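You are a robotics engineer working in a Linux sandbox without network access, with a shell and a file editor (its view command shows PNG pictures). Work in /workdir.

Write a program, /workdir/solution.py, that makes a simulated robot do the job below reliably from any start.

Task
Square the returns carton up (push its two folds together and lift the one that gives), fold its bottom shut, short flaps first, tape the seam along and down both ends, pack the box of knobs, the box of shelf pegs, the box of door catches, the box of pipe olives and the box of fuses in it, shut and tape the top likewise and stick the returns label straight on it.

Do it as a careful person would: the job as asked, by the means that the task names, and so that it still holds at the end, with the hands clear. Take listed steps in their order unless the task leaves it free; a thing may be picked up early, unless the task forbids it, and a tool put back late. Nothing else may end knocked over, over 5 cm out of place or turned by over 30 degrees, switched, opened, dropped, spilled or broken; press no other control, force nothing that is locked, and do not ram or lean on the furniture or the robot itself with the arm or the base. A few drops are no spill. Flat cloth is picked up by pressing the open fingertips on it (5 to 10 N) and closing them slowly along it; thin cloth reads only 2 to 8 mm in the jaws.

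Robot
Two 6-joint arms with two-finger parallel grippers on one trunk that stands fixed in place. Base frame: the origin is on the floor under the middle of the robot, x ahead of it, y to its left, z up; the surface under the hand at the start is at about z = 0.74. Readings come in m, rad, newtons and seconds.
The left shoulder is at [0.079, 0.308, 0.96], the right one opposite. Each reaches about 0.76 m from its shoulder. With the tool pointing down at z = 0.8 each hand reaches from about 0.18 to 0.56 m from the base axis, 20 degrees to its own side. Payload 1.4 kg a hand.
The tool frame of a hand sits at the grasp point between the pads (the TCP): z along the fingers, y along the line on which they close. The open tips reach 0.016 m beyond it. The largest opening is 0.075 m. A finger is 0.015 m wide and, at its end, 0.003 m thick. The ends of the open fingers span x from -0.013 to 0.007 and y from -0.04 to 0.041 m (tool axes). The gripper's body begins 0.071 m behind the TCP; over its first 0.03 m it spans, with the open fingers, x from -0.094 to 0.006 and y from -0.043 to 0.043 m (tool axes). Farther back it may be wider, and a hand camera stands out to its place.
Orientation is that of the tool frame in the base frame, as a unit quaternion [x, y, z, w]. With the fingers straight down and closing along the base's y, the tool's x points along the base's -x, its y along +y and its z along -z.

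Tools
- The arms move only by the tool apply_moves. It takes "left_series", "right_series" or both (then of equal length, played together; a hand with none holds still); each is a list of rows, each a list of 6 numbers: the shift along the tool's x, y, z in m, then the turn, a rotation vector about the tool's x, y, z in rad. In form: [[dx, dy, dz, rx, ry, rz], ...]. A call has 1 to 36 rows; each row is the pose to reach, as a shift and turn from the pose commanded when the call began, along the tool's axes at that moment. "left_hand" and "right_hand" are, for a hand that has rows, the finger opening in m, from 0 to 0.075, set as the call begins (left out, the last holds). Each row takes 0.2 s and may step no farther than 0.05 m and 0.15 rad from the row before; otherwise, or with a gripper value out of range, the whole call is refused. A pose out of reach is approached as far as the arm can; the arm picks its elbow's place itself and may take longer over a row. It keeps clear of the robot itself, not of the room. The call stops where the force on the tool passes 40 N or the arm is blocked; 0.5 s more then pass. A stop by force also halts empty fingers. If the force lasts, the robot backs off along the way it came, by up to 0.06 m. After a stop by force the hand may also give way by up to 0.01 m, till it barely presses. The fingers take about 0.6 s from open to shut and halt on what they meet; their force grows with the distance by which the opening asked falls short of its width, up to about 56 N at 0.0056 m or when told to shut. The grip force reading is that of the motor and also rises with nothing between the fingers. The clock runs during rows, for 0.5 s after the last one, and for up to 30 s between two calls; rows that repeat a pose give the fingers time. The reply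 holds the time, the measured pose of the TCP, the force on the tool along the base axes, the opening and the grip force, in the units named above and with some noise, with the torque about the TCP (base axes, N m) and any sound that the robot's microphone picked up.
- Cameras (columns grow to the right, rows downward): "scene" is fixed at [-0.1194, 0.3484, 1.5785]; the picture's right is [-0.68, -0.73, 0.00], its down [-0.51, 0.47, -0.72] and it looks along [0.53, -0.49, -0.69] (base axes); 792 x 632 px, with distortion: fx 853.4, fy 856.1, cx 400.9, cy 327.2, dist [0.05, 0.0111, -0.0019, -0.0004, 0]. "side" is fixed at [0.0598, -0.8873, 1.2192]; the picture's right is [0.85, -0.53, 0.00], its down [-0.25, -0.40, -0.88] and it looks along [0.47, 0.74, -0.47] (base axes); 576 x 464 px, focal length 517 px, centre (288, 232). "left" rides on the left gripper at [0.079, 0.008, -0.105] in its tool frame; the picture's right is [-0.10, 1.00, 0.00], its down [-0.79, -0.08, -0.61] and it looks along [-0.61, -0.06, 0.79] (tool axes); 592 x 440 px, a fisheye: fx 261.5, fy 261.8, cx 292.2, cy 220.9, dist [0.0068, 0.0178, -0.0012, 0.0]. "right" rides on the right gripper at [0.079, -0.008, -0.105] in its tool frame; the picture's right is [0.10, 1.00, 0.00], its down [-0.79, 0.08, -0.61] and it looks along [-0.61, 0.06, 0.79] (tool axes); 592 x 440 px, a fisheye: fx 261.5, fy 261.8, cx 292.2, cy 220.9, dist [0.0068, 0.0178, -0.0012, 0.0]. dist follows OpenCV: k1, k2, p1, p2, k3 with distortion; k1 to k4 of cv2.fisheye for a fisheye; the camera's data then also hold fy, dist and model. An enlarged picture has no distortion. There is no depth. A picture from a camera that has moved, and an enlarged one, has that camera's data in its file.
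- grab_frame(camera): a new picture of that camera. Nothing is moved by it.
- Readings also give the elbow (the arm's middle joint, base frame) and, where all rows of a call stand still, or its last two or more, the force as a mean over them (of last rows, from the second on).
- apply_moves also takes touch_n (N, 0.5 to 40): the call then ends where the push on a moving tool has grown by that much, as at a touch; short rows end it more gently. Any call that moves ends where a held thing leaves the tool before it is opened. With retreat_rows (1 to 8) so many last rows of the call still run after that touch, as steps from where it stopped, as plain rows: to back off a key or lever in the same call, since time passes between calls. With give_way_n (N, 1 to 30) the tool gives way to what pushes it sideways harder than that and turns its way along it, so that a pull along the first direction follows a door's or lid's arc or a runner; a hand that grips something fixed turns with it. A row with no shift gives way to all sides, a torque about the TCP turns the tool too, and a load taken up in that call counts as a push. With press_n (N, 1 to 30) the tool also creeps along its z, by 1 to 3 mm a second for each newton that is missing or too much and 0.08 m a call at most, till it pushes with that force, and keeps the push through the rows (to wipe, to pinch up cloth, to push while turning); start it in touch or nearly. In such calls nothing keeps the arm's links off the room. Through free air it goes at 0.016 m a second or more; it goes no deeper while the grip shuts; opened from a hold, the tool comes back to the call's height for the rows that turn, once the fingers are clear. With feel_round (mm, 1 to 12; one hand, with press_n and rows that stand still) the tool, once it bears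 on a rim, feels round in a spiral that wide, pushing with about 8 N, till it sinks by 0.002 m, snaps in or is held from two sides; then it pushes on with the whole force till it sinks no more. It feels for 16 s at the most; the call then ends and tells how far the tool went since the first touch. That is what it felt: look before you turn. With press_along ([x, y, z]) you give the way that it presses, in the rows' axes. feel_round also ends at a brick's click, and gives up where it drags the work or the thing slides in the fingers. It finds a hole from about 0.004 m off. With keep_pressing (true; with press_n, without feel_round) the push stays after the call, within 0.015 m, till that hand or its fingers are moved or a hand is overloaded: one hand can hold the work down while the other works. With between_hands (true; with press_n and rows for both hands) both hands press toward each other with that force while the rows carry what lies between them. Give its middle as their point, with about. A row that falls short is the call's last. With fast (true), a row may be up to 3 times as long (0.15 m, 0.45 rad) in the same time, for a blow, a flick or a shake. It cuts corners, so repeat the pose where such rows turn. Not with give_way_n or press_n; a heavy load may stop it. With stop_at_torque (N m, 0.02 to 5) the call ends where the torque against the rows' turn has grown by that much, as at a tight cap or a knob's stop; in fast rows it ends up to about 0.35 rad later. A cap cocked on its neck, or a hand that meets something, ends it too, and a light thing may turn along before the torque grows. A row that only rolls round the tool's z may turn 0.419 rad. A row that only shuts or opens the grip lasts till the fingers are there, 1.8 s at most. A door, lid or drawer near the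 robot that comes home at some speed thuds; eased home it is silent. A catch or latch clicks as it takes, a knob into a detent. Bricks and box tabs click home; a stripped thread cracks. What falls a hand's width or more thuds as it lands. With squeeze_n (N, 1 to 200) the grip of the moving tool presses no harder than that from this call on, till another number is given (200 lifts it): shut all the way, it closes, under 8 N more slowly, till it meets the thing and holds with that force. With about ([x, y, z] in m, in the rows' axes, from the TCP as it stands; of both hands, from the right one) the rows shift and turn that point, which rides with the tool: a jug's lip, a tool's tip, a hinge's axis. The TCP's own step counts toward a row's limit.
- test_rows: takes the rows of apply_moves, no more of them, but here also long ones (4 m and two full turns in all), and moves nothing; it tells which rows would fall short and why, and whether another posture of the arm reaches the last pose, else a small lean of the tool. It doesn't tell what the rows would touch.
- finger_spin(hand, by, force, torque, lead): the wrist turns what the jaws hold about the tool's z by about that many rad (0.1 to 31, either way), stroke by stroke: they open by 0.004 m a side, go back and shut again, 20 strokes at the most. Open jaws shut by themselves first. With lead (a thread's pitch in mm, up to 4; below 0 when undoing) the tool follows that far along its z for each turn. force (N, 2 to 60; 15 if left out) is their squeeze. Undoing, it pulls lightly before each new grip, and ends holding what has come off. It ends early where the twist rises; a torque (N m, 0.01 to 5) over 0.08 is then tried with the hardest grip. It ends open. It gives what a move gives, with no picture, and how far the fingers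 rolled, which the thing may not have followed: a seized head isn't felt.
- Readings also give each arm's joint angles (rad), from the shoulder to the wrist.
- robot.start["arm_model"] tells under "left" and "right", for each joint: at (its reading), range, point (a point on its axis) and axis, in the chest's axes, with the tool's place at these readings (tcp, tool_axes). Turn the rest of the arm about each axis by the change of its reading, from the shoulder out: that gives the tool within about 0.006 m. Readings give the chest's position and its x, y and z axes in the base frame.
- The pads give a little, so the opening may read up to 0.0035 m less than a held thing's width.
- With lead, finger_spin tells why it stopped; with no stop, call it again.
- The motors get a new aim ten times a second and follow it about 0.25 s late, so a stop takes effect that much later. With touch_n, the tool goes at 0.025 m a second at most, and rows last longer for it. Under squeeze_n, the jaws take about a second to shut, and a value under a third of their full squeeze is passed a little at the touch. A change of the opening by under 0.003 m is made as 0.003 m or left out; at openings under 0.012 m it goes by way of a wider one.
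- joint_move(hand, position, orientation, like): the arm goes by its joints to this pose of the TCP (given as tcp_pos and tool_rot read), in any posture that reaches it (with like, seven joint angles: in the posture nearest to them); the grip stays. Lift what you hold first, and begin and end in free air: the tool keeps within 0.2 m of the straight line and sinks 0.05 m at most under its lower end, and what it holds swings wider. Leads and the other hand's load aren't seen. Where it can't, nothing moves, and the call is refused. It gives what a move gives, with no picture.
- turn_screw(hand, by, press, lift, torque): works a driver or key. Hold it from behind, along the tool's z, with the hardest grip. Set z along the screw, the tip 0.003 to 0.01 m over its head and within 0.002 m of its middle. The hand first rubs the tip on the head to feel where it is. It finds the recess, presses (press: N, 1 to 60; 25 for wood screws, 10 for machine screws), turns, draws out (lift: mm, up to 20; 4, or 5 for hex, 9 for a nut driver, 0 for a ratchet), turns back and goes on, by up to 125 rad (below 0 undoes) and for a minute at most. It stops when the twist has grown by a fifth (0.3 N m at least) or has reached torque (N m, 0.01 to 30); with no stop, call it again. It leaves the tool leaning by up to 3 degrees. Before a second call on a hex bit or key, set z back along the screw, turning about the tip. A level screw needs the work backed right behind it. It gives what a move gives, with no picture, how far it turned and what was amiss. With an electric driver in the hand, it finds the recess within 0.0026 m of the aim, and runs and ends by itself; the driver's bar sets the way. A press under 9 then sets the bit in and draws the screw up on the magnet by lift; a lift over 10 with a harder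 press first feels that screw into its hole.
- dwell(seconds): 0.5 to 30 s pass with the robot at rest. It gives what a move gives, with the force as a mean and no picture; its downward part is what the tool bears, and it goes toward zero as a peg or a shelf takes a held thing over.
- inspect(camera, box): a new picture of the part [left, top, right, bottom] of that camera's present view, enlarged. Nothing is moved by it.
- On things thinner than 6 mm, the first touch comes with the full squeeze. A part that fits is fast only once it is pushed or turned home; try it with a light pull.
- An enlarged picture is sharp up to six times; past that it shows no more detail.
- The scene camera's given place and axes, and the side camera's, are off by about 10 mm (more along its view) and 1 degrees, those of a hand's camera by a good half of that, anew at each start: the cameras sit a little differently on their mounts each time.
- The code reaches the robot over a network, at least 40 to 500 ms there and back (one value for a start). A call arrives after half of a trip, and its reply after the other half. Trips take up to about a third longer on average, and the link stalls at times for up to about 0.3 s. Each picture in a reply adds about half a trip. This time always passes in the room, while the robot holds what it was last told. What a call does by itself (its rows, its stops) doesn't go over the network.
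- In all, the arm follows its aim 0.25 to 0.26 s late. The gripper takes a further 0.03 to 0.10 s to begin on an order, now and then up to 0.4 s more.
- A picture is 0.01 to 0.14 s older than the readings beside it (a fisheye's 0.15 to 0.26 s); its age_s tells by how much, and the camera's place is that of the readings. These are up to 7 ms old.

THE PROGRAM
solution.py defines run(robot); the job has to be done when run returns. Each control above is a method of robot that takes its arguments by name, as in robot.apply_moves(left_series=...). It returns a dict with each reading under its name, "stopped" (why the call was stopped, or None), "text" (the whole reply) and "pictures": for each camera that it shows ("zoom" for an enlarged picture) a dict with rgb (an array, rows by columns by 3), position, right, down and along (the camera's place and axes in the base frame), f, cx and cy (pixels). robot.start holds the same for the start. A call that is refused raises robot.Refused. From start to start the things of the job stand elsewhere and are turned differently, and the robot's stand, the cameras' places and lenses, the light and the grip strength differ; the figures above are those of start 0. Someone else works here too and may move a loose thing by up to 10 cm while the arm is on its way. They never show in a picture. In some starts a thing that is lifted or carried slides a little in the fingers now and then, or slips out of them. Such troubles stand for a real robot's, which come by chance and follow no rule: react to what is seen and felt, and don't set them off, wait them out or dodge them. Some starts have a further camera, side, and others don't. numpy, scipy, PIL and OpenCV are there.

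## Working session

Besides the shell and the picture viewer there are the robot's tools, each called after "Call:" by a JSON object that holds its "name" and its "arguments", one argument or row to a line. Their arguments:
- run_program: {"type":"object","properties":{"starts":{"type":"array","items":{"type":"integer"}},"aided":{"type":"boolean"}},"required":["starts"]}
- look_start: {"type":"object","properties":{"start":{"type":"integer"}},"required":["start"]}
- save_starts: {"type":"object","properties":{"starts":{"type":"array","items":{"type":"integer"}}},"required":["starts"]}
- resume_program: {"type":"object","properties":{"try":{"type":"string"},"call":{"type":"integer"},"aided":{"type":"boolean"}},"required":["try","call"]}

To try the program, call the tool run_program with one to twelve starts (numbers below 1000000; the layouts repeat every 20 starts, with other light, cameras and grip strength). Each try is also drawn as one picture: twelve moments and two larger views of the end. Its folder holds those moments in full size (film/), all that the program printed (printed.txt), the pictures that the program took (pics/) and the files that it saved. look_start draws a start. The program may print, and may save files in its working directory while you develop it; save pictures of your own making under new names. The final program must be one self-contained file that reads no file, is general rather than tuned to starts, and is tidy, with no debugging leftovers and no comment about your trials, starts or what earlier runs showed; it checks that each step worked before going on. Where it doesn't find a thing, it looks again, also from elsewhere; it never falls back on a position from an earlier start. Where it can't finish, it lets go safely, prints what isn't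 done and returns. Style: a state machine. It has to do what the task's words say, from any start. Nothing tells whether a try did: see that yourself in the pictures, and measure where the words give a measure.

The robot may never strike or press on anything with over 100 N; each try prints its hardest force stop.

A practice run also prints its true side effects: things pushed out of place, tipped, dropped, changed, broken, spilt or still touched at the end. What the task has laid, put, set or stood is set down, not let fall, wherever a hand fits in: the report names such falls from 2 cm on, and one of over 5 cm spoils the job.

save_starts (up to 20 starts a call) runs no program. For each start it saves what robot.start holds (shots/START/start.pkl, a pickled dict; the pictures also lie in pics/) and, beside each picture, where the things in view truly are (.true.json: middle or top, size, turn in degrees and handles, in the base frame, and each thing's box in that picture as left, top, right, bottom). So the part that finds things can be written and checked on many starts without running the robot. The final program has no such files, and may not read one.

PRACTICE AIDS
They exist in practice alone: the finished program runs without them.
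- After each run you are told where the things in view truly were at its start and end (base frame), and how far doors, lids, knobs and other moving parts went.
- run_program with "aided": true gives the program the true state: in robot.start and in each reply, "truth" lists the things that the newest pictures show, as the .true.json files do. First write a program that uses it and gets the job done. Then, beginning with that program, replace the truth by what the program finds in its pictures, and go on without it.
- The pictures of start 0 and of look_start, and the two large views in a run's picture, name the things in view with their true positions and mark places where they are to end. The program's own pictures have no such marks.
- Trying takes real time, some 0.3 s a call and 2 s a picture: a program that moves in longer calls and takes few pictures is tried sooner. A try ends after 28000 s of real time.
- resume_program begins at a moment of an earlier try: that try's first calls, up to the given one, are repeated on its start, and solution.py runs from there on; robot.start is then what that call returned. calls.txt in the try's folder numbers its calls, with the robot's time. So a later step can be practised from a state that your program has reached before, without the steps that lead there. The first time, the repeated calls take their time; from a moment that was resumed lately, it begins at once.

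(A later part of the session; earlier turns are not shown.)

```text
truly, parts that move: returns carton left bottom flap turns from 90 (shut) to 0 (open) degrees: 0 at the start, 0 to 151.3 on the way, 89.7 at the end; returns carton front bottom flap turns from 90 (shut) to 0 (open) degrees: 0 at the start, -3.7 to 90.3 on the way, 90 at the end; returns carton left wall turns from 90 (shut) to 0 (open) degrees: 2 at the start, 2 to 135 on the way, 88.8 at the end; returns carton left top flap turns from 90 (shut) to 0 (open) degrees: 0 at the start, 0 to 144.6 on the way, 91.2 at the end; returns carton front top flap turns from 90 (shut) to 0 (open) degrees: 0 at the start, -1.7 to 90.4 on the way, 90.3 at the end; returns carton back bottom flap turns from 90 (shut) to 0 (open) degrees: 0 at the start, -4.4 to 90.3 on the way, 90 at the end; returns carton back wall turns from 90 (shut) to 0 (open) degrees: 178 at the start, 45 to 178 on the way, 91.2 at the end; returns carton right bottom flap turns from 90 (shut) to 0 (open) degrees: -0 at the start, -1.2 to 144.4 on the way, 89.7 at the end
The carton is packed, taped and labelled.

start 424: the program ran to its end; ended at 1199 s after 894 calls; force stops 0; side effects: none; picture: runs/088_start424/film.png
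truly, at the start (base frame, m): returns carton middle [0.368, -0.28, 0.742], turned -73.0 degrees; box of knobs middle [0.381, -0.052, 0.758], turned -13.0 degrees; returns carton inside top [0.326, -0.292, 0.828], turned -73.0 degrees; box of door catches middle [0.299, 0.156, 0.757], turned 100.0 degrees; box of pipe olives middle [0.398, 0.032, 0.756], turned 162.0 degrees; box of fuses middle [0.561, -0.117, 0.754], turned -141.0 degrees; returns label middle [0.53, 0.055, 0.815], turned -90.0 degrees; returns carton front bottom flap middle [0.278, -0.306, 0.742], turned to 0.0 degrees (shut 90.0, open 0.0); returns carton left bottom flap middle [0.272, -0.272, 0.749], turned to 0.0 degrees (shut 90.0, open 0.0); returns carton left wall middle [0.358, -0.246, 0.749], turned to 2.0 degrees (shut 90.0, open 0.0); returns carton back bottom flap middle [0.327, -0.469, 0.752], turned to 0.0 degrees (shut 90.0, open 0.0); returns carton back wall middle [0.417, -0.442, 0.752], turned to 178.0 degrees (shut 90.0, open 0.0); returns carton left top flap middle [0.444, -0.22, 0.749], turned to 0.0 degrees (shut 90.0, open 0.0); returns carton front top flap middle [0.458, -0.253, 0.742], turned to 0.0 degrees (shut 90.0, open 0.0); returns carton right bottom flap middle [0.341, -0.502, 0.745], turned to -0.0 degrees (shut 90.0, open 0.0); returns carton right wall middle [0.427, -0.476, 0.745], turned to 2.0 degrees (shut 90.0, open 0.0)
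truly, at the end (base frame, m): returns carton middle [0.536, -0.104, 0.792], turned -53.0 degrees; box of knobs middle [0.508, -0.126, 0.765], turned 127.0 degrees; returns carton inside top [0.466, -0.156, 0.748], turned -53.0 degrees; box of door catches middle [0.42, -0.192, 0.764], turned -54.0 degrees; box of pipe olives middle [0.501, -0.131, 0.799], turned -54.0 degrees; box of fuses middle [0.43, -0.187, 0.795], turned -54.0 degrees; returns label middle [0.508, -0.133, 0.846], turned -143.0 degrees; returns carton back top flap middle [0.435, -0.188, 0.843], turned to 90.2 degrees (shut 90.0, open 0.0); returns carton right top flap middle [0.514, -0.223, 0.839], turned to 90.0 degrees (shut 90.0, open 0.0); returns carton front top flap middle [0.501, -0.13, 0.843], turned to 90.3 degrees (shut 90.0, open 0.0); returns carton back wall middle [0.401, -0.214, 0.792], turned to 92.3 degrees (shut 90.0, open 0.0); returns carton left top flap middle [0.422, -0.095, 0.839], turned to 90.3 degrees (shut 90.0, open 0.0); returns carton right wall middle [0.541, -0.257, 0.792], turned to 87.7 degrees (shut 90.0, open 0.0); returns carton back bottom flap middle [0.435, -0.188, 0.742], turned to 90.0 degrees (shut 90.0, open 0.0); returns carton right bottom flap middle [0.514, -0.223, 0.745], turned to 89.7 degrees (shut 90.0, open 0.0); returns carton left wall middle [0.395, -0.062, 0.792], turned to 87.7 degrees (shut 90.0, open 0.0)
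truly, parts that move: returns carton front bottom flap turns from 90 (shut) to 0 (open) degrees: 0 at the start, -3.8 to 90.3 on the way, 90 at the end; returns carton left bottom flap turns from 90 (shut) to 0 (open) degrees: 0 at the start, 0 to 141.9 on the way, 89.7 at the end; returns carton left wall turns from 90 (shut) to 0 (open) degrees: 2 at the start, 2 to 135 on the way, 87.7 at the end; returns carton back bottom flap turns from 90 (shut) to 0 (open) degrees: 0 at the start, -2.8 to 90.3 on the way, 90 at the end; returns carton back wall turns from 90 (shut) to 0 (open) degrees: 178 at the start, 45 to 178 on the way, 92.3 at the end; returns carton left top flap turns from 90 (shut) to 0 (open) degrees: 0 at the start, -2.1 to 152.5 on the way, 90.3 at the end; returns carton front top flap turns from 90 (shut) to 0 (open) degrees: 0 at the start, -1.1 to 90.3 on the way, 90.3 at the end; returns carton right bottom flap turns from 90 (shut) to 0 (open) degrees: -0 at the start, -0.3 to 150.7 on the way, 89.7 at the end
While trying to tape the top: left hand out of reach, approached as far as the arm can.
The carton is packed, taped and labelled.

start 405: the program ran to its end; ended at 1242 s after 1014 calls; force stops 0; side effects: none; picture: runs/088_start405/film.png
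truly, at the start (base frame, m): returns carton middle [0.425, -0.195, 0.742], turned -90.0 degrees; box of knobs middle [0.269, 0.078, 0.758], turned -95.0 degrees; returns carton inside top [0.38, -0.195, 0.828], turned -90.0 degrees; box of shelf pegs middle [0.381, 0.075, 0.755], turned -163.0 degrees; box of door catches middle [0.388, 0.18, 0.757], turned 10.0 degrees; box of pipe olives middle [0.635, -0.014, 0.756], turned 130.0 degrees; box of fuses middle [0.55, -0.007, 0.754], turned 2.0 degrees; returns label middle [0.53, 0.105, 0.815], turned -90.0 degrees; returns carton left bottom flap middle [0.335, -0.16, 0.749], turned to 0.0 degrees (shut 90.0, open 0.0); returns carton front bottom flap middle [0.331, -0.195, 0.742], turned to 0.0 degrees (shut 90.0, open 0.0); returns carton left wall middle [0.425, -0.16, 0.749], turned to 2.0 degrees (shut 90.0, open 0.0); returns carton back bottom flap middle [0.331, -0.365, 0.752], turned to 0.0 degrees (shut 90.0, open 0.0); returns carton back wall middle [0.425, -0.365, 0.752], turned to 178.0 degrees (shut 90.0, open 0.0); returns carton left top flap middle [0.515, -0.16, 0.749], turned to 0.0 degrees (shut 90.0, open 0.0); returns carton right bottom flap middle [0.335, -0.4, 0.745], turned to -0.0 degrees (shut 90.0, open 0.0); returns carton front top flap middle [0.519, -0.195, 0.742], turned to 0.0 degrees (shut 90.0, open 0.0)
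truly, at the end (base frame, m): returns carton middle [0.54, -0.1, 0.792], turned -49.0 degrees; box of shelf pegs middle [0.476, -0.159, 0.758], turned -45.0 degrees; box of door catches middle [0.432, -0.196, 0.764], turned 132.0 degrees; box of pipe olives middle [0.511, -0.132, 0.799], turned -48.0 degrees; returns label middle [0.511, -0.13, 0.845], turned -138.0 degrees; returns carton back top flap middle [0.445, -0.19, 0.843], turned to 90.2 degrees (shut 90.0, open 0.0); returns carton front top flap middle [0.507, -0.129, 0.843], turned to 90.3 degrees (shut 90.0, open 0.0); returns carton left top flap middle [0.426, -0.099, 0.838], turned to 92.1 degrees (shut 90.0, open 0.0); returns carton right top flap middle [0.527, -0.22, 0.839], turned to 90.1 degrees (shut 90.0, open 0.0); returns carton back wall middle [0.412, -0.219, 0.792], turned to 92.1 degrees (shut 90.0, open 0.0); returns carton left wall middle [0.396, -0.067, 0.792], turned to 87.9 degrees (shut 90.0, open 0.0); returns carton right wall middle [0.556, -0.251, 0.792], turned to 87.9 degrees (shut 90.0, open 0.0); returns carton back bottom flap middle [0.445, -0.19, 0.742], turned to 90.0 degrees (shut 90.0, open 0.0); returns carton front bottom flap middle [0.507, -0.129, 0.742], turned to 90.0 degrees (shut 90.0, open 0.0); returns carton right bottom flap middle [0.527, -0.22, 0.745], turned to 89.7 degrees (shut 90.0, open 0.0); label feeder middle [0.556, 0.105, 0.777], turned -90.0 degrees
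truly, parts that move: returns carton left bottom flap turns from 90 (shut) to 0 (open) degrees: 0 at the start, -0.3 to 153.4 on the way, 89.7 at the end; returns carton front bottom flap turns from 90 (shut) to 0 (open) degrees: 0 at the start, -4.5 to 90.4 on the way, 90 at the end; returns carton left wall turns from 90 (shut) to 0 (open) degrees: 2 at the start, 2 to 135 on the way, 87.9 at the end; returns carton back bottom flap turns from 90 (shut) to 0 (open) degrees: 0 at the start, -4.9 to 90.4 on the way, 90 at the end; returns carton back wall turns from 90 (shut) to 0 (open) degrees: 178 at the start, 45 to 178 on the way, 92.1 at the end; returns carton left top flap turns from 90 (shut) to 0 (open) degrees: 0 at the start, -0.5 to 153.1 on the way, 92.1 at the end; returns carton right bottom flap turns from 90 (shut) to 0 (open) degrees: -0 at the start, -1 to 154.6 on the way, 89.7 at the end; returns carton front top flap turns from 90 (shut) to 0 (open) degrees: 0 at the start, -1.5 to 90.3 on the way, 90.3 at the end
While trying to make room for the carton: stopped in row 3 (left hand): the held thing left the tool.
While trying to fold the bottom's long flaps: the long flaps don't stay folded.
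The carton is packed, taped and labelled.

start 406: the program ran to its end; ended at 1126 s after 1023 calls; force stops 0; side effects: none; picture: runs/088_start406/film.png
truly, at the start (base frame, m): returns carton middle [0.461, -0.215, 0.742], turned -65.0 degrees; box of knobs middle [0.468, 0.015, 0.758], turned 83.0 degrees; returns carton inside top [0.421, -0.234, 0.828], turned -65.0 degrees; box of shelf pegs middle [0.454, 0.145, 0.755], turned 133.0 degrees; box of door catches middle [0.374, 0.012, 0.757], turned -123.0 degrees; box of pipe olives middle [0.744, -0.113, 0.756], turned 114.0 degrees; box of fuses middle [0.617, -0.077, 0.754], turned -147.0 degrees; returns label middle [0.597, 0.097, 0.815], turned -79.0 degrees; returns carton front bottom flap middle [0.376, -0.255, 0.742], turned to 0.0 degrees (shut 90.0, open 0.0); returns carton left bottom flap middle [0.365, -0.221, 0.749], turned to 0.0 degrees (shut 90.0, open 0.0); returns carton back bottom flap middle [0.449, -0.408, 0.752], turned to 0.0 degrees (shut 90.0, open 0.0); returns carton left wall middle [0.446, -0.183, 0.749], turned to 2.0 degrees (shut 90.0, open 0.0); returns carton right bottom flap middle [0.468, -0.438, 0.745], turned to -0.0 degrees (shut 90.0, open 0.0); returns carton back wall middle [0.534, -0.368, 0.752], turned to 178.0 degrees (shut 90.0, open 0.0); returns carton left top flap middle [0.527, -0.144, 0.749], turned to 0.0 degrees (shut 90.0, open 0.0); returns carton front top flap middle [0.546, -0.174, 0.742], turned to 0.0 degrees (shut 90.0, open 0.0)
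truly, at the end (base frame, m): returns carton middle [0.536, -0.101, 0.792], turned -49.0 degrees; box of knobs middle [0.51, -0.125, 0.765], turned -49.0 degrees; box of pipe olives middle [0.507, -0.133, 0.799], turned -49.0 degrees; box of fuses middle [0.437, -0.189, 0.795], turned -49.0 degrees; returns label middle [0.506, -0.13, 0.845], turned -140.0 degrees; returns carton back top flap middle [0.442, -0.191, 0.843], turned to 90.2 degrees (shut 90.0, open 0.0); returns carton right top flap middle [0.523, -0.22, 0.839], turned to 90.0 degrees (shut 90.0, open 0.0); returns carton front top flap middle [0.503, -0.129, 0.843], turned to 90.3 degrees (shut 90.0, open 0.0); returns carton back wall middle [0.409, -0.219, 0.792], turned to 92.2 degrees (shut 90.0, open 0.0); returns carton left top flap middle [0.422, -0.1, 0.839], turned to 90.0 degrees (shut 90.0, open 0.0); returns carton right wall middle [0.552, -0.252, 0.792], turned to 87.8 degrees (shut 90.0, open 0.0); returns carton back bottom flap middle [0.442, -0.191, 0.742], turned to 90.0 degrees (shut 90.0, open 0.0); returns carton right bottom flap middle [0.523, -0.22, 0.745], turned to 89.7 degrees (shut 90.0, open 0.0); returns carton left wall middle [0.392, -0.068, 0.792], turned to 87.8 degrees (shut 90.0, open 0.0); returns carton front bottom flap middle [0.503, -0.129, 0.742], turned to 90.0 degrees (shut 90.0, open 0.0); label feeder middle [0.623, 0.102, 0.777], turned -79.0 degrees
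truly, parts that move: returns carton front bottom flap turns from 90 (shut) to 0 (open) degrees: 0 at the start, -2.9 to 90.3 on the way, 90 at the end; returns carton left bottom flap turns from 90 (shut) to 0 (open) degrees: 0 at the start, 0 to 152.9 on the way, 89.7 at the end; returns carton back bottom flap turns from 90 (shut) to 0 (open) degrees: 0 at the start, -2.3 to 90.3 on the way, 90 at the end; returns carton left wall turns from 90 (shut) to 0 (open) degrees: 2 at the start, 2 to 135 on the way, 87.8 at the end; returns carton right bottom flap turns from 90 (shut) to 0 (open) degrees: -0 at the start, -0.8 to 150.7 on the way, 89.7 at the end; returns carton back wall turns from 90 (shut) to 0 (open) degrees: 178 at the start, 45 to 178 on the way, 92.2 at the end; returns carton left top flap turns from 90 (shut) to 0 (open) degrees: 0 at the start, 0 to 148.6 on the way, 90 at the end; returns carton front top flap turns from 90 (shut) to 0 (open) degrees: 0 at the start, -1.5 to 90.3 on the way, 90.3 at the end
While trying to fold the bottom's long flaps: the long flaps don't stay folded.
The carton is packed, taped and labelled.

start 427: the program ran to its end; ended at 1017 s after 828 calls; force stops 0; side effects: none; picture: runs/088_start427/film.png
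truly, at the start (base frame, m): returns carton middle [0.409, -0.207, 0.742], turned -64.0 degrees; box of knobs middle [0.349, 0.018, 0.758], turned 63.0 degrees; returns carton inside top [0.369, -0.227, 0.828], turned -64.0 degrees; box of shelf pegs middle [0.474, 0.02, 0.755], turned -82.0 degrees; box of door catches middle [0.501, 0.134, 0.757], turned 139.0 degrees; box of pipe olives middle [0.366, 0.197, 0.756], turned -174.0 degrees; box of fuses middle [0.621, -0.036, 0.754], turned -92.0 degrees; returns label middle [0.636, 0.101, 0.815], turned -70.0 degrees; returns carton left bottom flap middle [0.313, -0.215, 0.749], turned to 0.0 degrees (shut 90.0, open 0.0); returns carton front bottom flap middle [0.325, -0.248, 0.742], turned to 0.0 degrees (shut 90.0, open 0.0); returns carton left wall middle [0.394, -0.176, 0.749], turned to 2.0 degrees (shut 90.0, open 0.0); returns carton back bottom flap middle [0.398, -0.401, 0.752], turned to 0.0 degrees (shut 90.0, open 0.0); returns carton back wall middle [0.482, -0.361, 0.752], turned to 178.0 degrees (shut 90.0, open 0.0); returns carton left top flap middle [0.475, -0.137, 0.749], turned to 0.0 degrees (shut 90.0, open 0.0); returns carton front top flap middle [0.494, -0.167, 0.742], turned to 0.0 degrees (shut 90.0, open 0.0); returns carton right bottom flap middle [0.416, -0.431, 0.745], turned to -0.0 degrees (shut 90.0, open 0.0)
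truly, at the end (base frame, m): returns carton middle [0.532, -0.097, 0.792], turned -52.0 degrees; box of knobs middle [0.502, -0.118, 0.765], turned -51.0 degrees; returns carton inside top [0.464, -0.15, 0.748], turned -52.0 degrees; box of shelf pegs middle [0.464, -0.15, 0.76], turned 124.0 degrees; box of door catches middle [0.417, -0.19, 0.764], turned -54.0 degrees; box of pipe olives middle [0.498, -0.126, 0.799], turned 128.0 degrees; box of fuses middle [0.428, -0.182, 0.795], turned -52.0 degrees; returns label middle [0.501, -0.122, 0.845], turned -143.0 degrees; returns carton back top flap middle [0.431, -0.18, 0.843], turned to 90.4 degrees (shut 90.0, open 0.0); returns carton right top flap middle [0.513, -0.214, 0.836], turned to 93.7 degrees (shut 90.0, open 0.0); returns carton front top flap middle [0.498, -0.123, 0.843], turned to 90.3 degrees (shut 90.0, open 0.0); returns carton left top flap middle [0.416, -0.089, 0.838], turned to 91.1 degrees (shut 90.0, open 0.0); returns carton back wall middle [0.397, -0.207, 0.792], turned to 91.1 degrees (shut 90.0, open 0.0); returns carton right wall middle [0.54, -0.247, 0.792], turned to 88.9 degrees (shut 90.0, open 0.0); returns carton back bottom flap middle [0.431, -0.18, 0.742], turned to 90.0 degrees (shut 90.0, open 0.0); returns carton right bottom flap middle [0.513, -0.214, 0.745], turned to 89.7 degrees (shut 90.0, open 0.0)
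truly, parts that move: returns carton left bottom flap turns from 90 (shut) to 0 (open) degrees: 0 at the start, -0.4 to 147.2 on the way, 89.7 at the end; returns carton front bottom flap turns from 90 (shut) to 0 (open) degrees: 0 at the start, -4.1 to 90.3 on the way, 90 at the end; returns carton left wall turns from 90 (shut) to 0 (open) degrees: 2 at the start, 2 to 135 on the way, 88.9 at the end; returns carton back bottom flap turns from 90 (shut) to 0 (open) degrees: 0 at the start, -3.3 to 90.3 on the way, 90 at the end; returns carton back wall turns from 90 (shut) to 0 (open) degrees: 178 at the start, 45 to 178 on the way, 91.1 at the end; returns carton left top flap turns from 90 (shut) to 0 (open) degrees: 0 at the start, 0 to 143.8 on the way, 91.1 at the end; returns carton front top flap turns from 90 (shut) to 0 (open) degrees: 0 at the start, -1.4 to 90.4 on the way, 90.3 at the end; returns carton right bottom flap turns from 90 (shut) to 0 (open) degrees: -0 at the start, -0.5 to 150.4 on the way, 89.7 at the end
The carton is packed, taped and labelled.

start 409: the program ran to its end; ended at 1406 s after 1060 calls; force stops 0; side effects: none; picture: runs/088_start409/film.png
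truly, at the start (base frame, m): returns carton middle [0.443, -0.173, 0.742], turned -94.0 degrees; box of knobs middle [0.452, 0.019, 0.758], turned 102.0 degrees; returns carton inside top [0.398, -0.17, 0.828], turned -94.0 degrees; box of shelf pegs middle [0.37, 0.151, 0.755], turned 1.0 degrees; box of door catches middle [0.395, 0.24, 0.757], turned 126.0 degrees; box of pipe olives middle [0.707, -0.035, 0.756], turned 94.0 degrees; box of fuses middle [0.623, 0.043, 0.754], turned -170.0 degrees; returns label middle [0.567, 0.215, 0.815], turned -95.0 degrees; returns carton left bottom flap middle [0.356, -0.132, 0.749], turned to 0.0 degrees (shut 90.0, open 0.0); returns carton front bottom flap middle [0.349, -0.166, 0.742], turned to 0.0 degrees (shut 90.0, open 0.0); returns carton left wall middle [0.445, -0.138, 0.749], turned to 2.0 degrees (shut 90.0, open 0.0); returns carton back bottom flap middle [0.337, -0.336, 0.752], turned to 0.0 degrees (shut 90.0, open 0.0); returns carton right bottom flap middle [0.338, -0.371, 0.745], turned to -0.0 degrees (shut 90.0, open 0.0); returns carton back wall middle [0.431, -0.343, 0.752], turned to 178.0 degrees (shut 90.0, open 0.0); returns carton left top flap middle [0.535, -0.145, 0.749], turned to 0.0 degrees (shut 90.0, open 0.0); returns carton front top flap middle [0.536, -0.18, 0.742], turned to 0.0 degrees (shut 90.0, open 0.0)
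truly, at the end (base frame, m): returns carton middle [0.54, -0.099, 0.792], turned -49.0 degrees; box of knobs middle [0.514, -0.122, 0.765], turned -49.0 degrees; box of shelf pegs middle [0.472, -0.158, 0.758], turned -47.0 degrees; box of door catches middle [0.431, -0.193, 0.764], turned 133.0 degrees; box of pipe olives middle [0.509, -0.128, 0.799], turned 133.0 degrees; box of fuses middle [0.439, -0.186, 0.795], turned 133.0 degrees; returns label middle [0.504, -0.126, 0.845], turned -138.0 degrees; returns carton back top flap middle [0.442, -0.185, 0.843], turned to 90.3 degrees (shut 90.0, open 0.0); returns carton left top flap middle [0.423, -0.097, 0.839], turned to 90.3 degrees (shut 90.0, open 0.0); returns carton front top flap middle [0.507, -0.127, 0.843], turned to 90.3 degrees (shut 90.0, open 0.0); returns carton back wall middle [0.41, -0.214, 0.792], turned to 90.2 degrees (shut 90.0, open 0.0); returns carton right top flap middle [0.527, -0.215, 0.833], turned to 98.1 degrees (shut 90.0, open 0.0); returns carton left wall middle [0.394, -0.065, 0.792], turned to 89.8 degrees (shut 90.0, open 0.0); returns carton back bottom flap middle [0.442, -0.185, 0.742], turned to 90.0 degrees (shut 90.0, open 0.0); returns carton right wall middle [0.555, -0.247, 0.792], turned to 89.8 degrees (shut 90.0, open 0.0); returns carton front bottom flap middle [0.507, -0.127, 0.742], turned to 90.0 degrees (shut 90.0, open 0.0)
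truly, parts that move: returns carton left bottom flap turns from 90 (shut) to 0 (open) degrees: 0 at the start, -0.3 to 151.9 on the way, 89.7 at the end; returns carton front bottom flap turns from 90 (shut) to 0 (open) degrees: 0 at the start, -4.9 to 90.3 on the way, 90 at the end; returns carton left wall turns from 90 (shut) to 0 (open) degrees: 2 at the start, 2 to 135 on the way, 89.8 at the end; returns carton back bottom flap turns from 90 (shut) to 0 (open) degrees: 0 at the start, -6.4 to 90.3 on the way, 90 at the end; returns carton right bottom flap turns from 90 (shut) to 0 (open) degrees: -0 at the start, -0.4 to 150.4 on the way, 89.7 at the end; returns carton back wall turns from 90 (shut) to 0 (open) degrees: 178 at the start, 45 to 178 on the way, 90.2 at the end; returns carton left top flap turns from 90 (shut) to 0 (open) degrees: 0 at the start, 0 to 140.5 on the way, 90.3 at the end; returns carton front top flap turns from 90 (shut) to 0 (open) degrees: 0 at the start, -1.8 to 90.4 on the way, 90.3 at the end
While trying to tape the bottom: stopped in row 7 (right hand): the held thing left the tool.
The carton is packed, taped and labelled.

start 410: the program ran to its end; ended at 1571 s after 1115 calls; force stops 0; side effects: none; picture: runs/088_start410/film.png
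truly, at the start (base frame, m): returns carton middle [0.425, -0.195, 0.742], turned -90.0 degrees; box of knobs middle [0.285, 0.142, 0.758], turned -66.0 degrees; returns carton inside top [0.38, -0.195, 0.828], turned -90.0 degrees; box of shelf pegs middle [0.41, 0.079, 0.755], turned -4.0 degrees; box of door catches middle [0.398, 0.206, 0.757], turned 108.0 degrees; box of pipe olives middle [0.445, -0.005, 0.756], turned -5.0 degrees; box of fuses middle [0.608, -0.047, 0.754], turned 23.0 degrees; returns label middle [0.53, 0.105, 0.815], turned -90.0 degrees; returns carton front bottom flap middle [0.331, -0.195, 0.742], turned to 0.0 degrees (shut 90.0, open 0.0); returns carton left bottom flap middle [0.335, -0.16, 0.749], turned to 0.0 degrees (shut 90.0, open 0.0); returns carton back bottom flap middle [0.331, -0.365, 0.752], turned to 0.0 degrees (shut 90.0, open 0.0); returns carton left wall middle [0.425, -0.16, 0.749], turned to 2.0 degrees (shut 90.0, open 0.0); returns carton back wall middle [0.425, -0.365, 0.752], turned to 178.0 degrees (shut 90.0, open 0.0); returns carton right bottom flap middle [0.335, -0.4, 0.745], turned to -0.0 degrees (shut 90.0, open 0.0); returns carton right wall middle [0.425, -0.4, 0.745], turned to 2.0 degrees (shut 90.0, open 0.0); returns carton left top flap middle [0.515, -0.16, 0.749], turned to 0.0 degrees (shut 90.0, open 0.0)
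truly, at the end (base frame, m): returns carton middle [0.528, -0.084, 0.792], turned -53.0 degrees; returns label middle [0.496, -0.108, 0.845], turned -142.0 degrees; returns carton back top flap middle [0.427, -0.167, 0.843], turned to 90.3 degrees (shut 90.0, open 0.0); returns carton right top flap middle [0.507, -0.202, 0.835], turned to 96.0 degrees (shut 90.0, open 0.0); returns carton front top flap middle [0.493, -0.11, 0.843], turned to 90.3 degrees (shut 90.0, open 0.0); returns carton back wall middle [0.392, -0.193, 0.792], turned to 91.8 degrees (shut 90.0, open 0.0); returns carton left top flap middle [0.413, -0.075, 0.838], turned to 92.1 degrees (shut 90.0, open 0.0); returns carton right wall middle [0.534, -0.236, 0.792], turned to 88.2 degrees (shut 90.0, open 0.0); returns carton back bottom flap middle [0.427, -0.167, 0.742], turned to 90.0 degrees (shut 90.0, open 0.0); returns carton left wall middle [0.386, -0.041, 0.792], turned to 88.2 degrees (shut 90.0, open 0.0); label feeder middle [0.556, 0.105, 0.777], turned -90.0 degrees; carton leaflet middle [0.809, -0.28, 0.873], turned -90.0 degrees
truly, parts that move: returns carton front bottom flap turns from 90 (shut) to 0 (open) degrees: 0 at the start, -3.3 to 90.3 on the way, 90 at the end; returns carton left bottom flap turns from 90 (shut) to 0 (open) degrees: 0 at the start, -0.1 to 149.6 on the way, 89.7 at the end; returns carton back bottom flap turns from 90 (shut) to 0 (open) degrees: 0 at the start, -3.7 to 90.3 on the way, 90 at the end; returns carton left wall turns from 90 (shut) to 0 (open) degrees: 2 at the start, 2 to 135 on the way, 88.2 at the end; returns carton back wall turns from 90 (shut) to 0 (open) degrees: 178 at the start, 45 to 178 on the way, 91.8 at the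 end; returns carton right bottom flap turns from 90 (shut) to 0 (open) degrees: -0 at the start, -0.1 to 145.4 on the way, 89.7 at the end; returns carton right wall turns from 90 (shut) to 0 (open) degrees: 2 at the start, 2 to 135 on the way, 88.2 at the end; returns carton left top flap turns from 90 (shut) to 0 (open) degrees: 0 at the start, 0 to 152.3 on the way, 92.1 at the end
While trying to tape the top: stopped in row 4 (right hand): the held thing left the tool.
While trying to tape the top: the left hand finds no room on the carton.
While trying to tape the top: the left hand finds no room on the carton.
The carton is packed, taped and labelled.

start 412: the program ran to its end; ended at 1121 s after 1007 calls; force stops 0; side effects: none; picture: runs/088_start412/film.png
truly, at the start (base frame, m): returns carton middle [0.483, -0.29, 0.742], turned -94.0 degrees; box of knobs middle [0.518, -0.107, 0.758], turned 167.0 degrees; returns carton inside top [0.438, -0.287, 0.828], turned -94.0 degrees; box of shelf pegs middle [0.391, 0.078, 0.755], turned 121.0 degrees; box of door catches middle [0.533, -0.006, 0.757], turned -25.0 degrees; box of pipe olives middle [0.422, -0.017, 0.756], turned -57.0 degrees; box of fuses middle [0.711, -0.164, 0.754], turned -100.0 degrees; returns label middle [0.658, 0.033, 0.815], turned -68.0 degrees; returns carton front bottom flap middle [0.389, -0.284, 0.742], turned to 0.0 degrees (shut 90.0, open 0.0); returns carton left bottom flap middle [0.395, -0.249, 0.749], turned to 0.0 degrees (shut 90.0, open 0.0); returns carton back bottom flap middle [0.378, -0.453, 0.752], turned to 0.0 degrees (shut 90.0, open 0.0); returns carton right bottom flap middle [0.379, -0.489, 0.745], turned to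 -0.0 degrees (shut 90.0, open 0.0); returns carton left wall middle [0.485, -0.255, 0.749], turned to 2.0 degrees (shut 90.0, open 0.0); returns carton back wall middle [0.472, -0.459, 0.752], turned to 178.0 degrees (shut 90.0, open 0.0); returns carton right wall middle [0.469, -0.495, 0.745], turned to 2.0 degrees (shut 90.0, open 0.0); returns carton front top flap middle [0.576, -0.296, 0.742], turned to 0.0 degrees (shut 90.0, open 0.0)
truly, at the end (base frame, m): returns carton middle [0.537, -0.097, 0.792], turned -48.0 degrees; box of knobs middle [0.511, -0.122, 0.765], turned -46.0 degrees; returns carton inside top [0.472, -0.155, 0.748], turned -48.0 degrees; box of shelf pegs middle [0.473, -0.156, 0.758], turned -48.0 degrees; box of door catches middle [0.429, -0.191, 0.764], turned 134.0 degrees; box of pipe olives middle [0.505, -0.126, 0.799], turned 134.0 degrees; box of fuses middle [0.438, -0.185, 0.795], turned 134.0 degrees; returns label middle [0.509, -0.124, 0.845], turned -141.0 degrees; returns carton back top flap middle [0.441, -0.186, 0.843], turned to 90.2 degrees (shut 90.0, open 0.0); returns carton right top flap middle [0.525, -0.215, 0.839], turned to 90.0 degrees (shut 90.0, open 0.0); returns carton front top flap middle [0.505, -0.126, 0.843], turned to 90.3 degrees (shut 90.0, open 0.0); returns carton back wall middle [0.409, -0.214, 0.792], turned to 90.9 degrees (shut 90.0, open 0.0); returns carton left top flap middle [0.421, -0.097, 0.839], turned to 90.0 degrees (shut 90.0, open 0.0); returns carton right wall middle [0.554, -0.247, 0.792], turned to 89.1 degrees (shut 90.0, open 0.0); returns carton back bottom flap middle [0.441, -0.186, 0.742], turned to 90.0 degrees (shut 90.0, open 0.0); returns carton right bottom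 flap middle [0.525, -0.215, 0.745], turned to 89.7 degrees (shut 90.0, open 0.0)
truly, parts that move: returns carton front bottom flap turns from 90 (shut) to 0 (open) degrees: 0 at the start, -4.8 to 90.3 on the way, 90 at the end; returns carton left bottom flap turns from 90 (shut) to 0 (open) degrees: 0 at the start, -0.2 to 142.9 on the way, 89.7 at the end; returns carton back bottom flap turns from 90 (shut) to 0 (open) degrees: 0 at the start, -6.9 to 90.3 on the way, 90 at the end; returns carton right bottom flap turns from 90 (shut) to 0 (open) degrees: -0 at the start, -1 to 153.2 on the way, 89.7 at the end; returns carton left wall turns from 90 (shut) to 0 (open) degrees: 2 at the start, 2 to 135 on the way, 89.1 at the end; returns carton back wall turns from 90 (shut) to 0 (open) degrees: 178 at the start, 45 to 178 on the way, 90.9 at the end; returns carton right wall turns from 90 (shut) to 0 (open) degrees: 2 at the start, 2 to 135 on the way, 89.1 at the end; returns carton front top flap turns from 90 (shut) to 0 (open) degrees: 0 at the start, -1.7 to 90.3 on the way, 90.3 at the end
The carton is packed, taped and labelled.

start 433: the program ran to its end; ended at 1134 s after 942 calls; force stops 1, the hardest at 40 N; side effects: none; picture: runs/088_start433/film.png
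truly, at the start (base frame, m): returns carton middle [0.362, -0.171, 0.742], turned -79.0 degrees; box of knobs middle [0.525, 0.057, 0.758], turned -89.0 degrees; returns carton inside top [0.318, -0.18, 0.828], turned -79.0 degrees; box of shelf pegs middle [0.335, 0.051, 0.755], turned 55.0 degrees; box of door catches middle [0.417, 0.268, 0.757], turned 106.0 degrees; box of pipe olives middle [0.443, 0.054, 0.756], turned -95.0 degrees; box of fuses middle [0.616, 0.065, 0.754], turned -147.0 degrees; returns label middle [0.536, 0.209, 0.815], turned -112.0 degrees; returns carton left wall middle [0.355, -0.136, 0.749], turned to 2.0 degrees (shut 90.0, open 0.0); returns carton left bottom flap middle [0.267, -0.154, 0.749], turned to 0.0 degrees (shut 90.0, open 0.0); returns carton front bottom flap middle [0.27, -0.189, 0.742], turned to 0.0 degrees (shut 90.0, open 0.0); returns carton left top flap middle [0.443, -0.118, 0.749], turned to 0.0 degrees (shut 90.0, open 0.0); returns carton front top flap middle [0.454, -0.152, 0.742], turned to 0.0 degrees (shut 90.0, open 0.0); returns carton back wall middle [0.396, -0.337, 0.752], turned to 178.0 degrees (shut 90.0, open 0.0); returns carton back bottom flap middle [0.304, -0.356, 0.752], turned to 0.0 degrees (shut 90.0, open 0.0); returns carton back top flap middle [0.488, -0.319, 0.752], turned to 0.0 degrees (shut 90.0, open 0.0)
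truly, at the end (base frame, m): returns carton middle [0.544, -0.098, 0.792], turned -49.0 degrees; box of knobs middle [0.523, -0.119, 0.765], turned 133.0 degrees; returns carton inside top [0.478, -0.155, 0.748], turned -49.0 degrees; box of shelf pegs middle [0.48, -0.156, 0.758], turned -47.0 degrees; box of door catches middle [0.439, -0.194, 0.764], turned -47.0 degrees; box of pipe olives middle [0.514, -0.13, 0.799], turned 133.0 degrees; box of fuses middle [0.446, -0.188, 0.795], turned 131.0 degrees; returns label middle [0.515, -0.125, 0.845], turned -137.0 degrees; returns carton back top flap middle [0.449, -0.187, 0.843], turned to 90.2 degrees (shut 90.0, open 0.0); returns carton right top flap middle [0.531, -0.217, 0.838], turned to 91.0 degrees (shut 90.0, open 0.0); returns carton front top flap middle [0.511, -0.126, 0.843], turned to 90.3 degrees (shut 90.0, open 0.0); returns carton left top flap middle [0.429, -0.096, 0.839], turned to 90.0 degrees (shut 90.0, open 0.0); returns carton back wall middle [0.416, -0.215, 0.792], turned to 91.8 degrees (shut 90.0, open 0.0); returns carton left wall middle [0.4, -0.065, 0.792], turned to 88.2 degrees (shut 90.0, open 0.0); returns carton right wall middle [0.56, -0.249, 0.792], turned to 88.2 degrees (shut 90.0, open 0.0); returns carton back bottom flap middle [0.449, -0.187, 0.742], turned to 90.0 degrees (shut 90.0, open 0.0)
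truly, parts that move: returns carton left wall turns from 90 (shut) to 0 (open) degrees: 2 at the start, 2 to 135 on the way, 88.2 at the end; returns carton left bottom flap turns from 90 (shut) to 0 (open) degrees: 0 at the start, -0.2 to 153.4 on the way, 89.7 at the end; returns carton front bottom flap turns from 90 (shut) to 0 (open) degrees: 0 at the start, -5 to 90.3 on the way, 90 at the end; returns carton left top flap turns from 90 (shut) to 0 (open) degrees: 0 at the start, -0.1 to 145.3 on the way, 90 at the end; returns carton front top flap turns from 90 (shut) to 0 (open) degrees: 0 at the start, -2 to 90.3 on the way, 90.3 at the end; returns carton back wall turns from 90 (shut) to 0 (open) degrees: 178 at the start, 45 to 178 on the way, 91.8 at the end; returns carton back bottom flap turns from 90 (shut) to 0 (open) degrees: 0 at the start, -6.9 to 90.4 on the way, 90 at the end; returns carton back top flap turns from 90 (shut) to 0 (open) degrees: 0 at the start, -5.6 to 90.3 on the way, 90.2 at the end
While trying to make room for the carton: stopped in row 2 (right hand): the force on the tool passed its limit at 40 N (the readings are from after the stop).
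While trying to fold the bottom's long flaps: the long flaps don't stay folded.
The carton is packed, taped and labelled.

start 432: the program ran to its end; ended at 1511 s after 971 calls; force stops 0; side effects: none; picture: runs/088_start432/film.png
truly, at the start (base frame, m): returns carton middle [0.483, -0.29, 0.742], turned -94.0 degrees; box of knobs middle [0.518, -0.107, 0.758], turned 167.0 degrees; returns carton inside top [0.438, -0.287, 0.828], turned -94.0 degrees; box of shelf pegs middle [0.391, 0.078, 0.755], turned 121.0 degrees; box of door catches middle [0.533, -0.006, 0.757], turned -25.0 degrees; box of pipe olives middle [0.422, -0.017, 0.756], turned -57.0 degrees; box of fuses middle [0.711, -0.164, 0.754], turned -100.0 degrees; returns label middle [0.658, 0.033, 0.815], turned -68.0 degrees; returns carton front bottom flap middle [0.389, -0.284, 0.742], turned to 0.0 degrees (shut 90.0, open 0.0); returns carton left bottom flap middle [0.395, -0.249, 0.749], turned to 0.0 degrees (shut 90.0, open 0.0); returns carton back bottom flap middle [0.378, -0.453, 0.752], turned to 0.0 degrees (shut 90.0, open 0.0); returns carton left wall middle [0.485, -0.255, 0.749], turned to 2.0 degrees (shut 90.0, open 0.0); returns carton right bottom flap middle [0.379, -0.489, 0.745], turned to -0.0 degrees (shut 90.0, open 0.0); returns carton back wall middle [0.472, -0.459, 0.752], turned to 178.0 degrees (shut 90.0, open 0.0); returns carton right wall middle [0.469, -0.495, 0.745], turned to 2.0 degrees (shut 90.0, open 0.0); returns carton left top flap middle [0.575, -0.261, 0.749], turned to 0.0 degrees (shut 90.0, open 0.0)
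truly, at the end (base frame, m): returns carton middle [0.537, -0.093, 0.792], turned -47.0 degrees; box of knobs middle [0.511, -0.115, 0.765], turned -45.0 degrees; returns carton inside top [0.473, -0.151, 0.748], turned -47.0 degrees; box of shelf pegs middle [0.472, -0.152, 0.758], turned 133.0 degrees; box of door catches middle [0.43, -0.188, 0.764], turned -46.0 degrees; box of pipe olives middle [0.506, -0.121, 0.799], turned 134.0 degrees; box of fuses middle [0.44, -0.181, 0.795], turned 135.0 degrees; returns label middle [0.507, -0.118, 0.845], turned -142.0 degrees; returns carton back top flap middle [0.44, -0.181, 0.843], turned to 90.5 degrees (shut 90.0, open 0.0); returns carton right top flap middle [0.526, -0.209, 0.834], turned to 96.2 degrees (shut 90.0, open 0.0); returns carton front top flap middle [0.505, -0.122, 0.843], turned to 90.5 degrees (shut 90.0, open 0.0); returns carton back wall middle [0.409, -0.21, 0.792], turned to 90.0 degrees (shut 90.0, open 0.0); returns carton left top flap middle [0.419, -0.093, 0.837], turned to 93.5 degrees (shut 90.0, open 0.0); returns carton right wall middle [0.555, -0.241, 0.792], turned to 90.0 degrees (shut 90.0, open 0.0); returns carton back bottom flap middle [0.44, -0.181, 0.742], turned to 90.0 degrees (shut 90.0, open 0.0); returns carton right bottom flap middle [0.526, -0.209, 0.745], turned to 89.7 degrees (shut 90.0, open 0.0)
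truly, parts that move: returns carton front bottom flap turns from 90 (shut) to 0 (open) degrees: 0 at the start, -3.8 to 90.3 on the way, 90 at the end; returns carton left bottom flap turns from 90 (shut) to 0 (open) degrees: 0 at the start, -0.3 to 148.7 on the way, 89.7 at the end; returns carton back bottom flap turns from 90 (shut) to 0 (open) degrees: 0 at the start, -4 to 90.3 on the way, 90 at the end; returns carton left wall turns from 90 (shut) to 0 (open) degrees: 2 at the start, 2 to 135 on the way, 90 at the end; returns carton right bottom flap turns from 90 (shut) to 0 (open) degrees: -0 at the start, -0.3 to 150.8 on the way, 89.7 at the end; returns carton back wall turns from 90 (shut) to 0 (open) degrees: 178 at the start, 45 to 178 on the way, 90 at the end; returns carton right wall turns from 90 (shut) to 0 (open) degrees: 2 at the start, 2 to 135 on the way, 90 at the end; returns carton left top flap turns from 90 (shut) to 0 (open) degrees: 0 at the start, -0.3 to 140.8 on the way, 93.5 at the end
The carton is packed, taped and labelled.
```

```bash
cd /workdir; ls runs/088_start400 runs/088_start400/film | head -60; for d in runs/088_*; do echo "== $d"; grep -h "tape cover\|label off\|check_tape\|gauge\|  tape\b" $d/trace.txt | cut -c1-170 | tail -5; done; ls tmp/*.py | tr '\n' ' '
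```

```text
runs/088_start400:
calls.txt
cp_0000_SURVEY.pkl
cp_0042_CLEAR.pkl
cp_0087_SQUARE.pkl
cp_0113_STAND.pkl
cp_0137_BOTTOM_SHORT.pkl
cp_0195_BOTTOM_LONG.pkl
cp_0246_BOTTOM_TAPE.pkl
cp_0384_TURN.pkl
cp_0408_PACK.pkl
cp_0460_PACK.pkl
cp_0485_PACK.pkl
cp_0541_PACK.pkl
cp_0585_PACK.pkl
cp_0633_PACK.pkl
cp_0633_TOP_SHORT.pkl
cp_0710_TOP_LONG.pkl
cp_0761_TOP_TAPE.pkl
cp_0905_STOW.pkl
cp_0924_PEEL.pkl
cp_0938_LAY.pkl
cp_0954_PRESS.pkl
cp_0967_DONE.pkl
film
film.png
pics
printed.txt
see
solution.py
survey.pkl
trace.txt

runs/088_start400/film:
00_0s.png
01_32s.png
02_78s.png
03_117s.png
04_170s.png
05_269s.png
06_372s.png
07_544s.png
08_642s.png
09_756s.png
10_936s.png
11_1087s.png
== runs/088_start400
  tape 9999999999999999999999999999999999999999999999999999999911??
  tape 9999999999
  tape 9999999999
  see gauge label [946] sc+si+le+ri share 0.98 m 0.98 n 48 0.98 p [ 0.507 -0.124  0.914] yaw -48.4 TRUE [0.507, -0.12, 0.904] -138.0 35
  label off [-0.004  0.     0.   ] 0.9
== runs/088_start403
  tape 665656666667777777888888888888777777777777777778888889999999
  tape 9999999999
  tape 9999999999
  see gauge label [936] sc+si+le+ri share 0.91 m 0.91 n 35 0.91 p [ 0.505 -0.121  0.92 ] yaw -47.0 TRUE [0.506, -0.119, 0.91] -141.0 33
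  label off [-0.002  0.003  0.   ] -2.0
== runs/088_start405
  tape ???998988888888888899999999999999999999999999999999999999999
  tape 9999999999
  tape 9999999999
  see gauge label [988] sc+si+le+ri share 0.97 m 0.97 n 38 0.97 p [ 0.503 -0.133  0.921] yaw -50.3 TRUE [0.503, -0.131, 0.91] -140.0 30
  label off [ 0.002  0.002 -0.   ] 0.6
== runs/088_start406
  tape 877655433332222222222333333333333444444455556678999999999999
  tape 9999999999
  tape 9999999999
  see gauge label [999] sc+si+le+ri share 0.90 m 0.90 n 49 0.90 p [ 0.505 -0.127  0.915] yaw -49.0 TRUE [0.506, -0.124, 0.906] -140.0 35
  label off [ 0.002  0.    -0.   ] -1.0
== runs/088_start409
  tape 999999999999999999999999999999999999999999999999999999999999
  tape 9999999999
  tape 9999999999
  see gauge label [1038] sc+si+le+ri share 0.98 m 0.98 n 46 0.98 p [ 0.507 -0.127  0.919] yaw -47.9 TRUE [0.504, -0.124, 0.909] -138.0 30
  label off [-0.004 -0.002 -0.   ] 0.0
== runs/088_start410
  tape 333335555555555666778788888888889999999999999999999999??????
  tape 9999999999
  tape 9999999999
  see gauge label [1092] sc+si+le+ri share 0.94 m 0.94 n 50 0.94 p [ 0.491 -0.118  0.917] yaw -53.5 TRUE [0.491, -0.113, 0.906] -143.0 31
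  label off [-0.002  0.002 -0.   ] 1.0
== runs/088_start412
  tape 543344555667889999999999999999999999999999999999999999999999
  tape 9999999999
  tape 9999999999
  see gauge label [985] sc+si+le+ri share 0.91 m 0.91 n 47 0.91 p [ 0.506 -0.128  0.917] yaw -47.5 TRUE [0.506, -0.124, 0.907] -140.0 34
  label off [0.002 0.003 0.   ] -2.7
== runs/088_start421
  tape 999999999999999999999999999999999999999999999999999999999999
  tape 9999999999
  tape 9999999999
  see gauge label [927] sc+le+ri share 0.96 m 0.96 n 46 0.96 p [ 0.513 -0.111  0.907] yaw -50.6 TRUE [0.511, -0.107, 0.896] -140.0 36
  label off [-0.004  0.005  0.   ] 0.5
== runs/088_start424
  tape 999999999999999999999999988888888888889999999999999999999999
  tape 9999999999
  tape 9999999999
  see gauge label [872] sc+le+ri share 0.90 m 0.90 n 51 0.90 p [ 0.495 -0.137  0.919] yaw -53.5 TRUE [0.499, -0.135, 0.908] -143.0 27
  label off [0.004 0.003 0.   ] 0.6
== runs/088_start427
  tape 888888889999999999999999999999999999999999999999999999999999
  tape 9999999999
  tape 9999999999
  see gauge label [808] sc+le+ri share 0.92 m 0.92 n 50 0.92 p [ 0.503 -0.126  0.915] yaw -50.6 TRUE [0.502, -0.125, 0.905] -142.0 35
  label off [ 0.001  0.002 -0.   ] -1.3
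== runs/088_start432
  tape ?32344556666555544565667777778999999999999999999999999999999
  tape 9999999999
  tape 9999999999
  see gauge label [951] sc+le+ri share 0.90 m 0.90 n 49 0.90 p [ 0.507 -0.127  0.917] yaw -46.4 TRUE [0.507, -0.119, 0.908] -139.0 34
  label off [ 0.001  0.003 -0.   ] -4.5
== runs/088_start433
  tape 966666666666667777889999999999999999999999999999999999999999
  tape 9999999999
  tape 9999999999
  see gauge label [917] sc+le+ri share 0.92 m 0.92 n 38 0.92 p [ 0.505 -0.128  0.916] yaw -49.5 TRUE [0.505, -0.126, 0.906] -139.0 31
  label off [-0.002  0.002 -0.   ] 2.5
tmp/agg.py tmp/c1.py tmp/c2.py tmp/c3.py tmp/c4.py tmp/coll.py tmp/d1.py tmp/dbg.py tmp/dev_a.py tmp/e.py tmp/e1.py tmp/e2.py tmp/e3.py tmp/e4.py tmp/e5.py tmp/e6.py tmp/e7.py tmp/e8.py tmp/e9.py tmp/e90.py tmp/e91.py tmp/e92.py tmp/e93.py tmp/ed1.py tmp/ed2.py tmp/ed3.py tmp/ed4.py tmp/f1.py tmp/f2.py tmp/f3.py tmp/f4.py tmp/f5.py tmp/fake.py tmp/fl.py tmp/g.py tmp/g1.py tmp/g6.py tmp/g7.py tmp/g8.py tmp/g9.py tmp/k1.py tmp/lay.py tmp/mkguns.py tmp/o.py tmp/p1.py tmp/p2.py tmp/p3.py tmp/p4.py tmp/pk.py tmp/pl.py tmp/q.py tmp/q1.py tmp/q2.py tmp/q3.py tmp/q4.py tmp/q5.py tmp/q6.py tmp/q7.py tmp/q8.py tmp/q9.py tmp/r1.py tmp/s1.py tmp/s2.py tmp/s3.py tmp/sites.py tmp/sites2.py tmp/sv.py tmp/t.py tmp/t1.py tmp/t2.py tmp/t3.py tmp/t4.py tmp/tilt.py tmp/v.py tmp/v0.py tmp/v1.py tmp/v2.py tmp/v3.py tmp/v4.py tmp/w.py tmp/x1.py tmp/x_body.py tmp/x_probe.py tmp/x_sq.py tmp/x_turn.py 
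```

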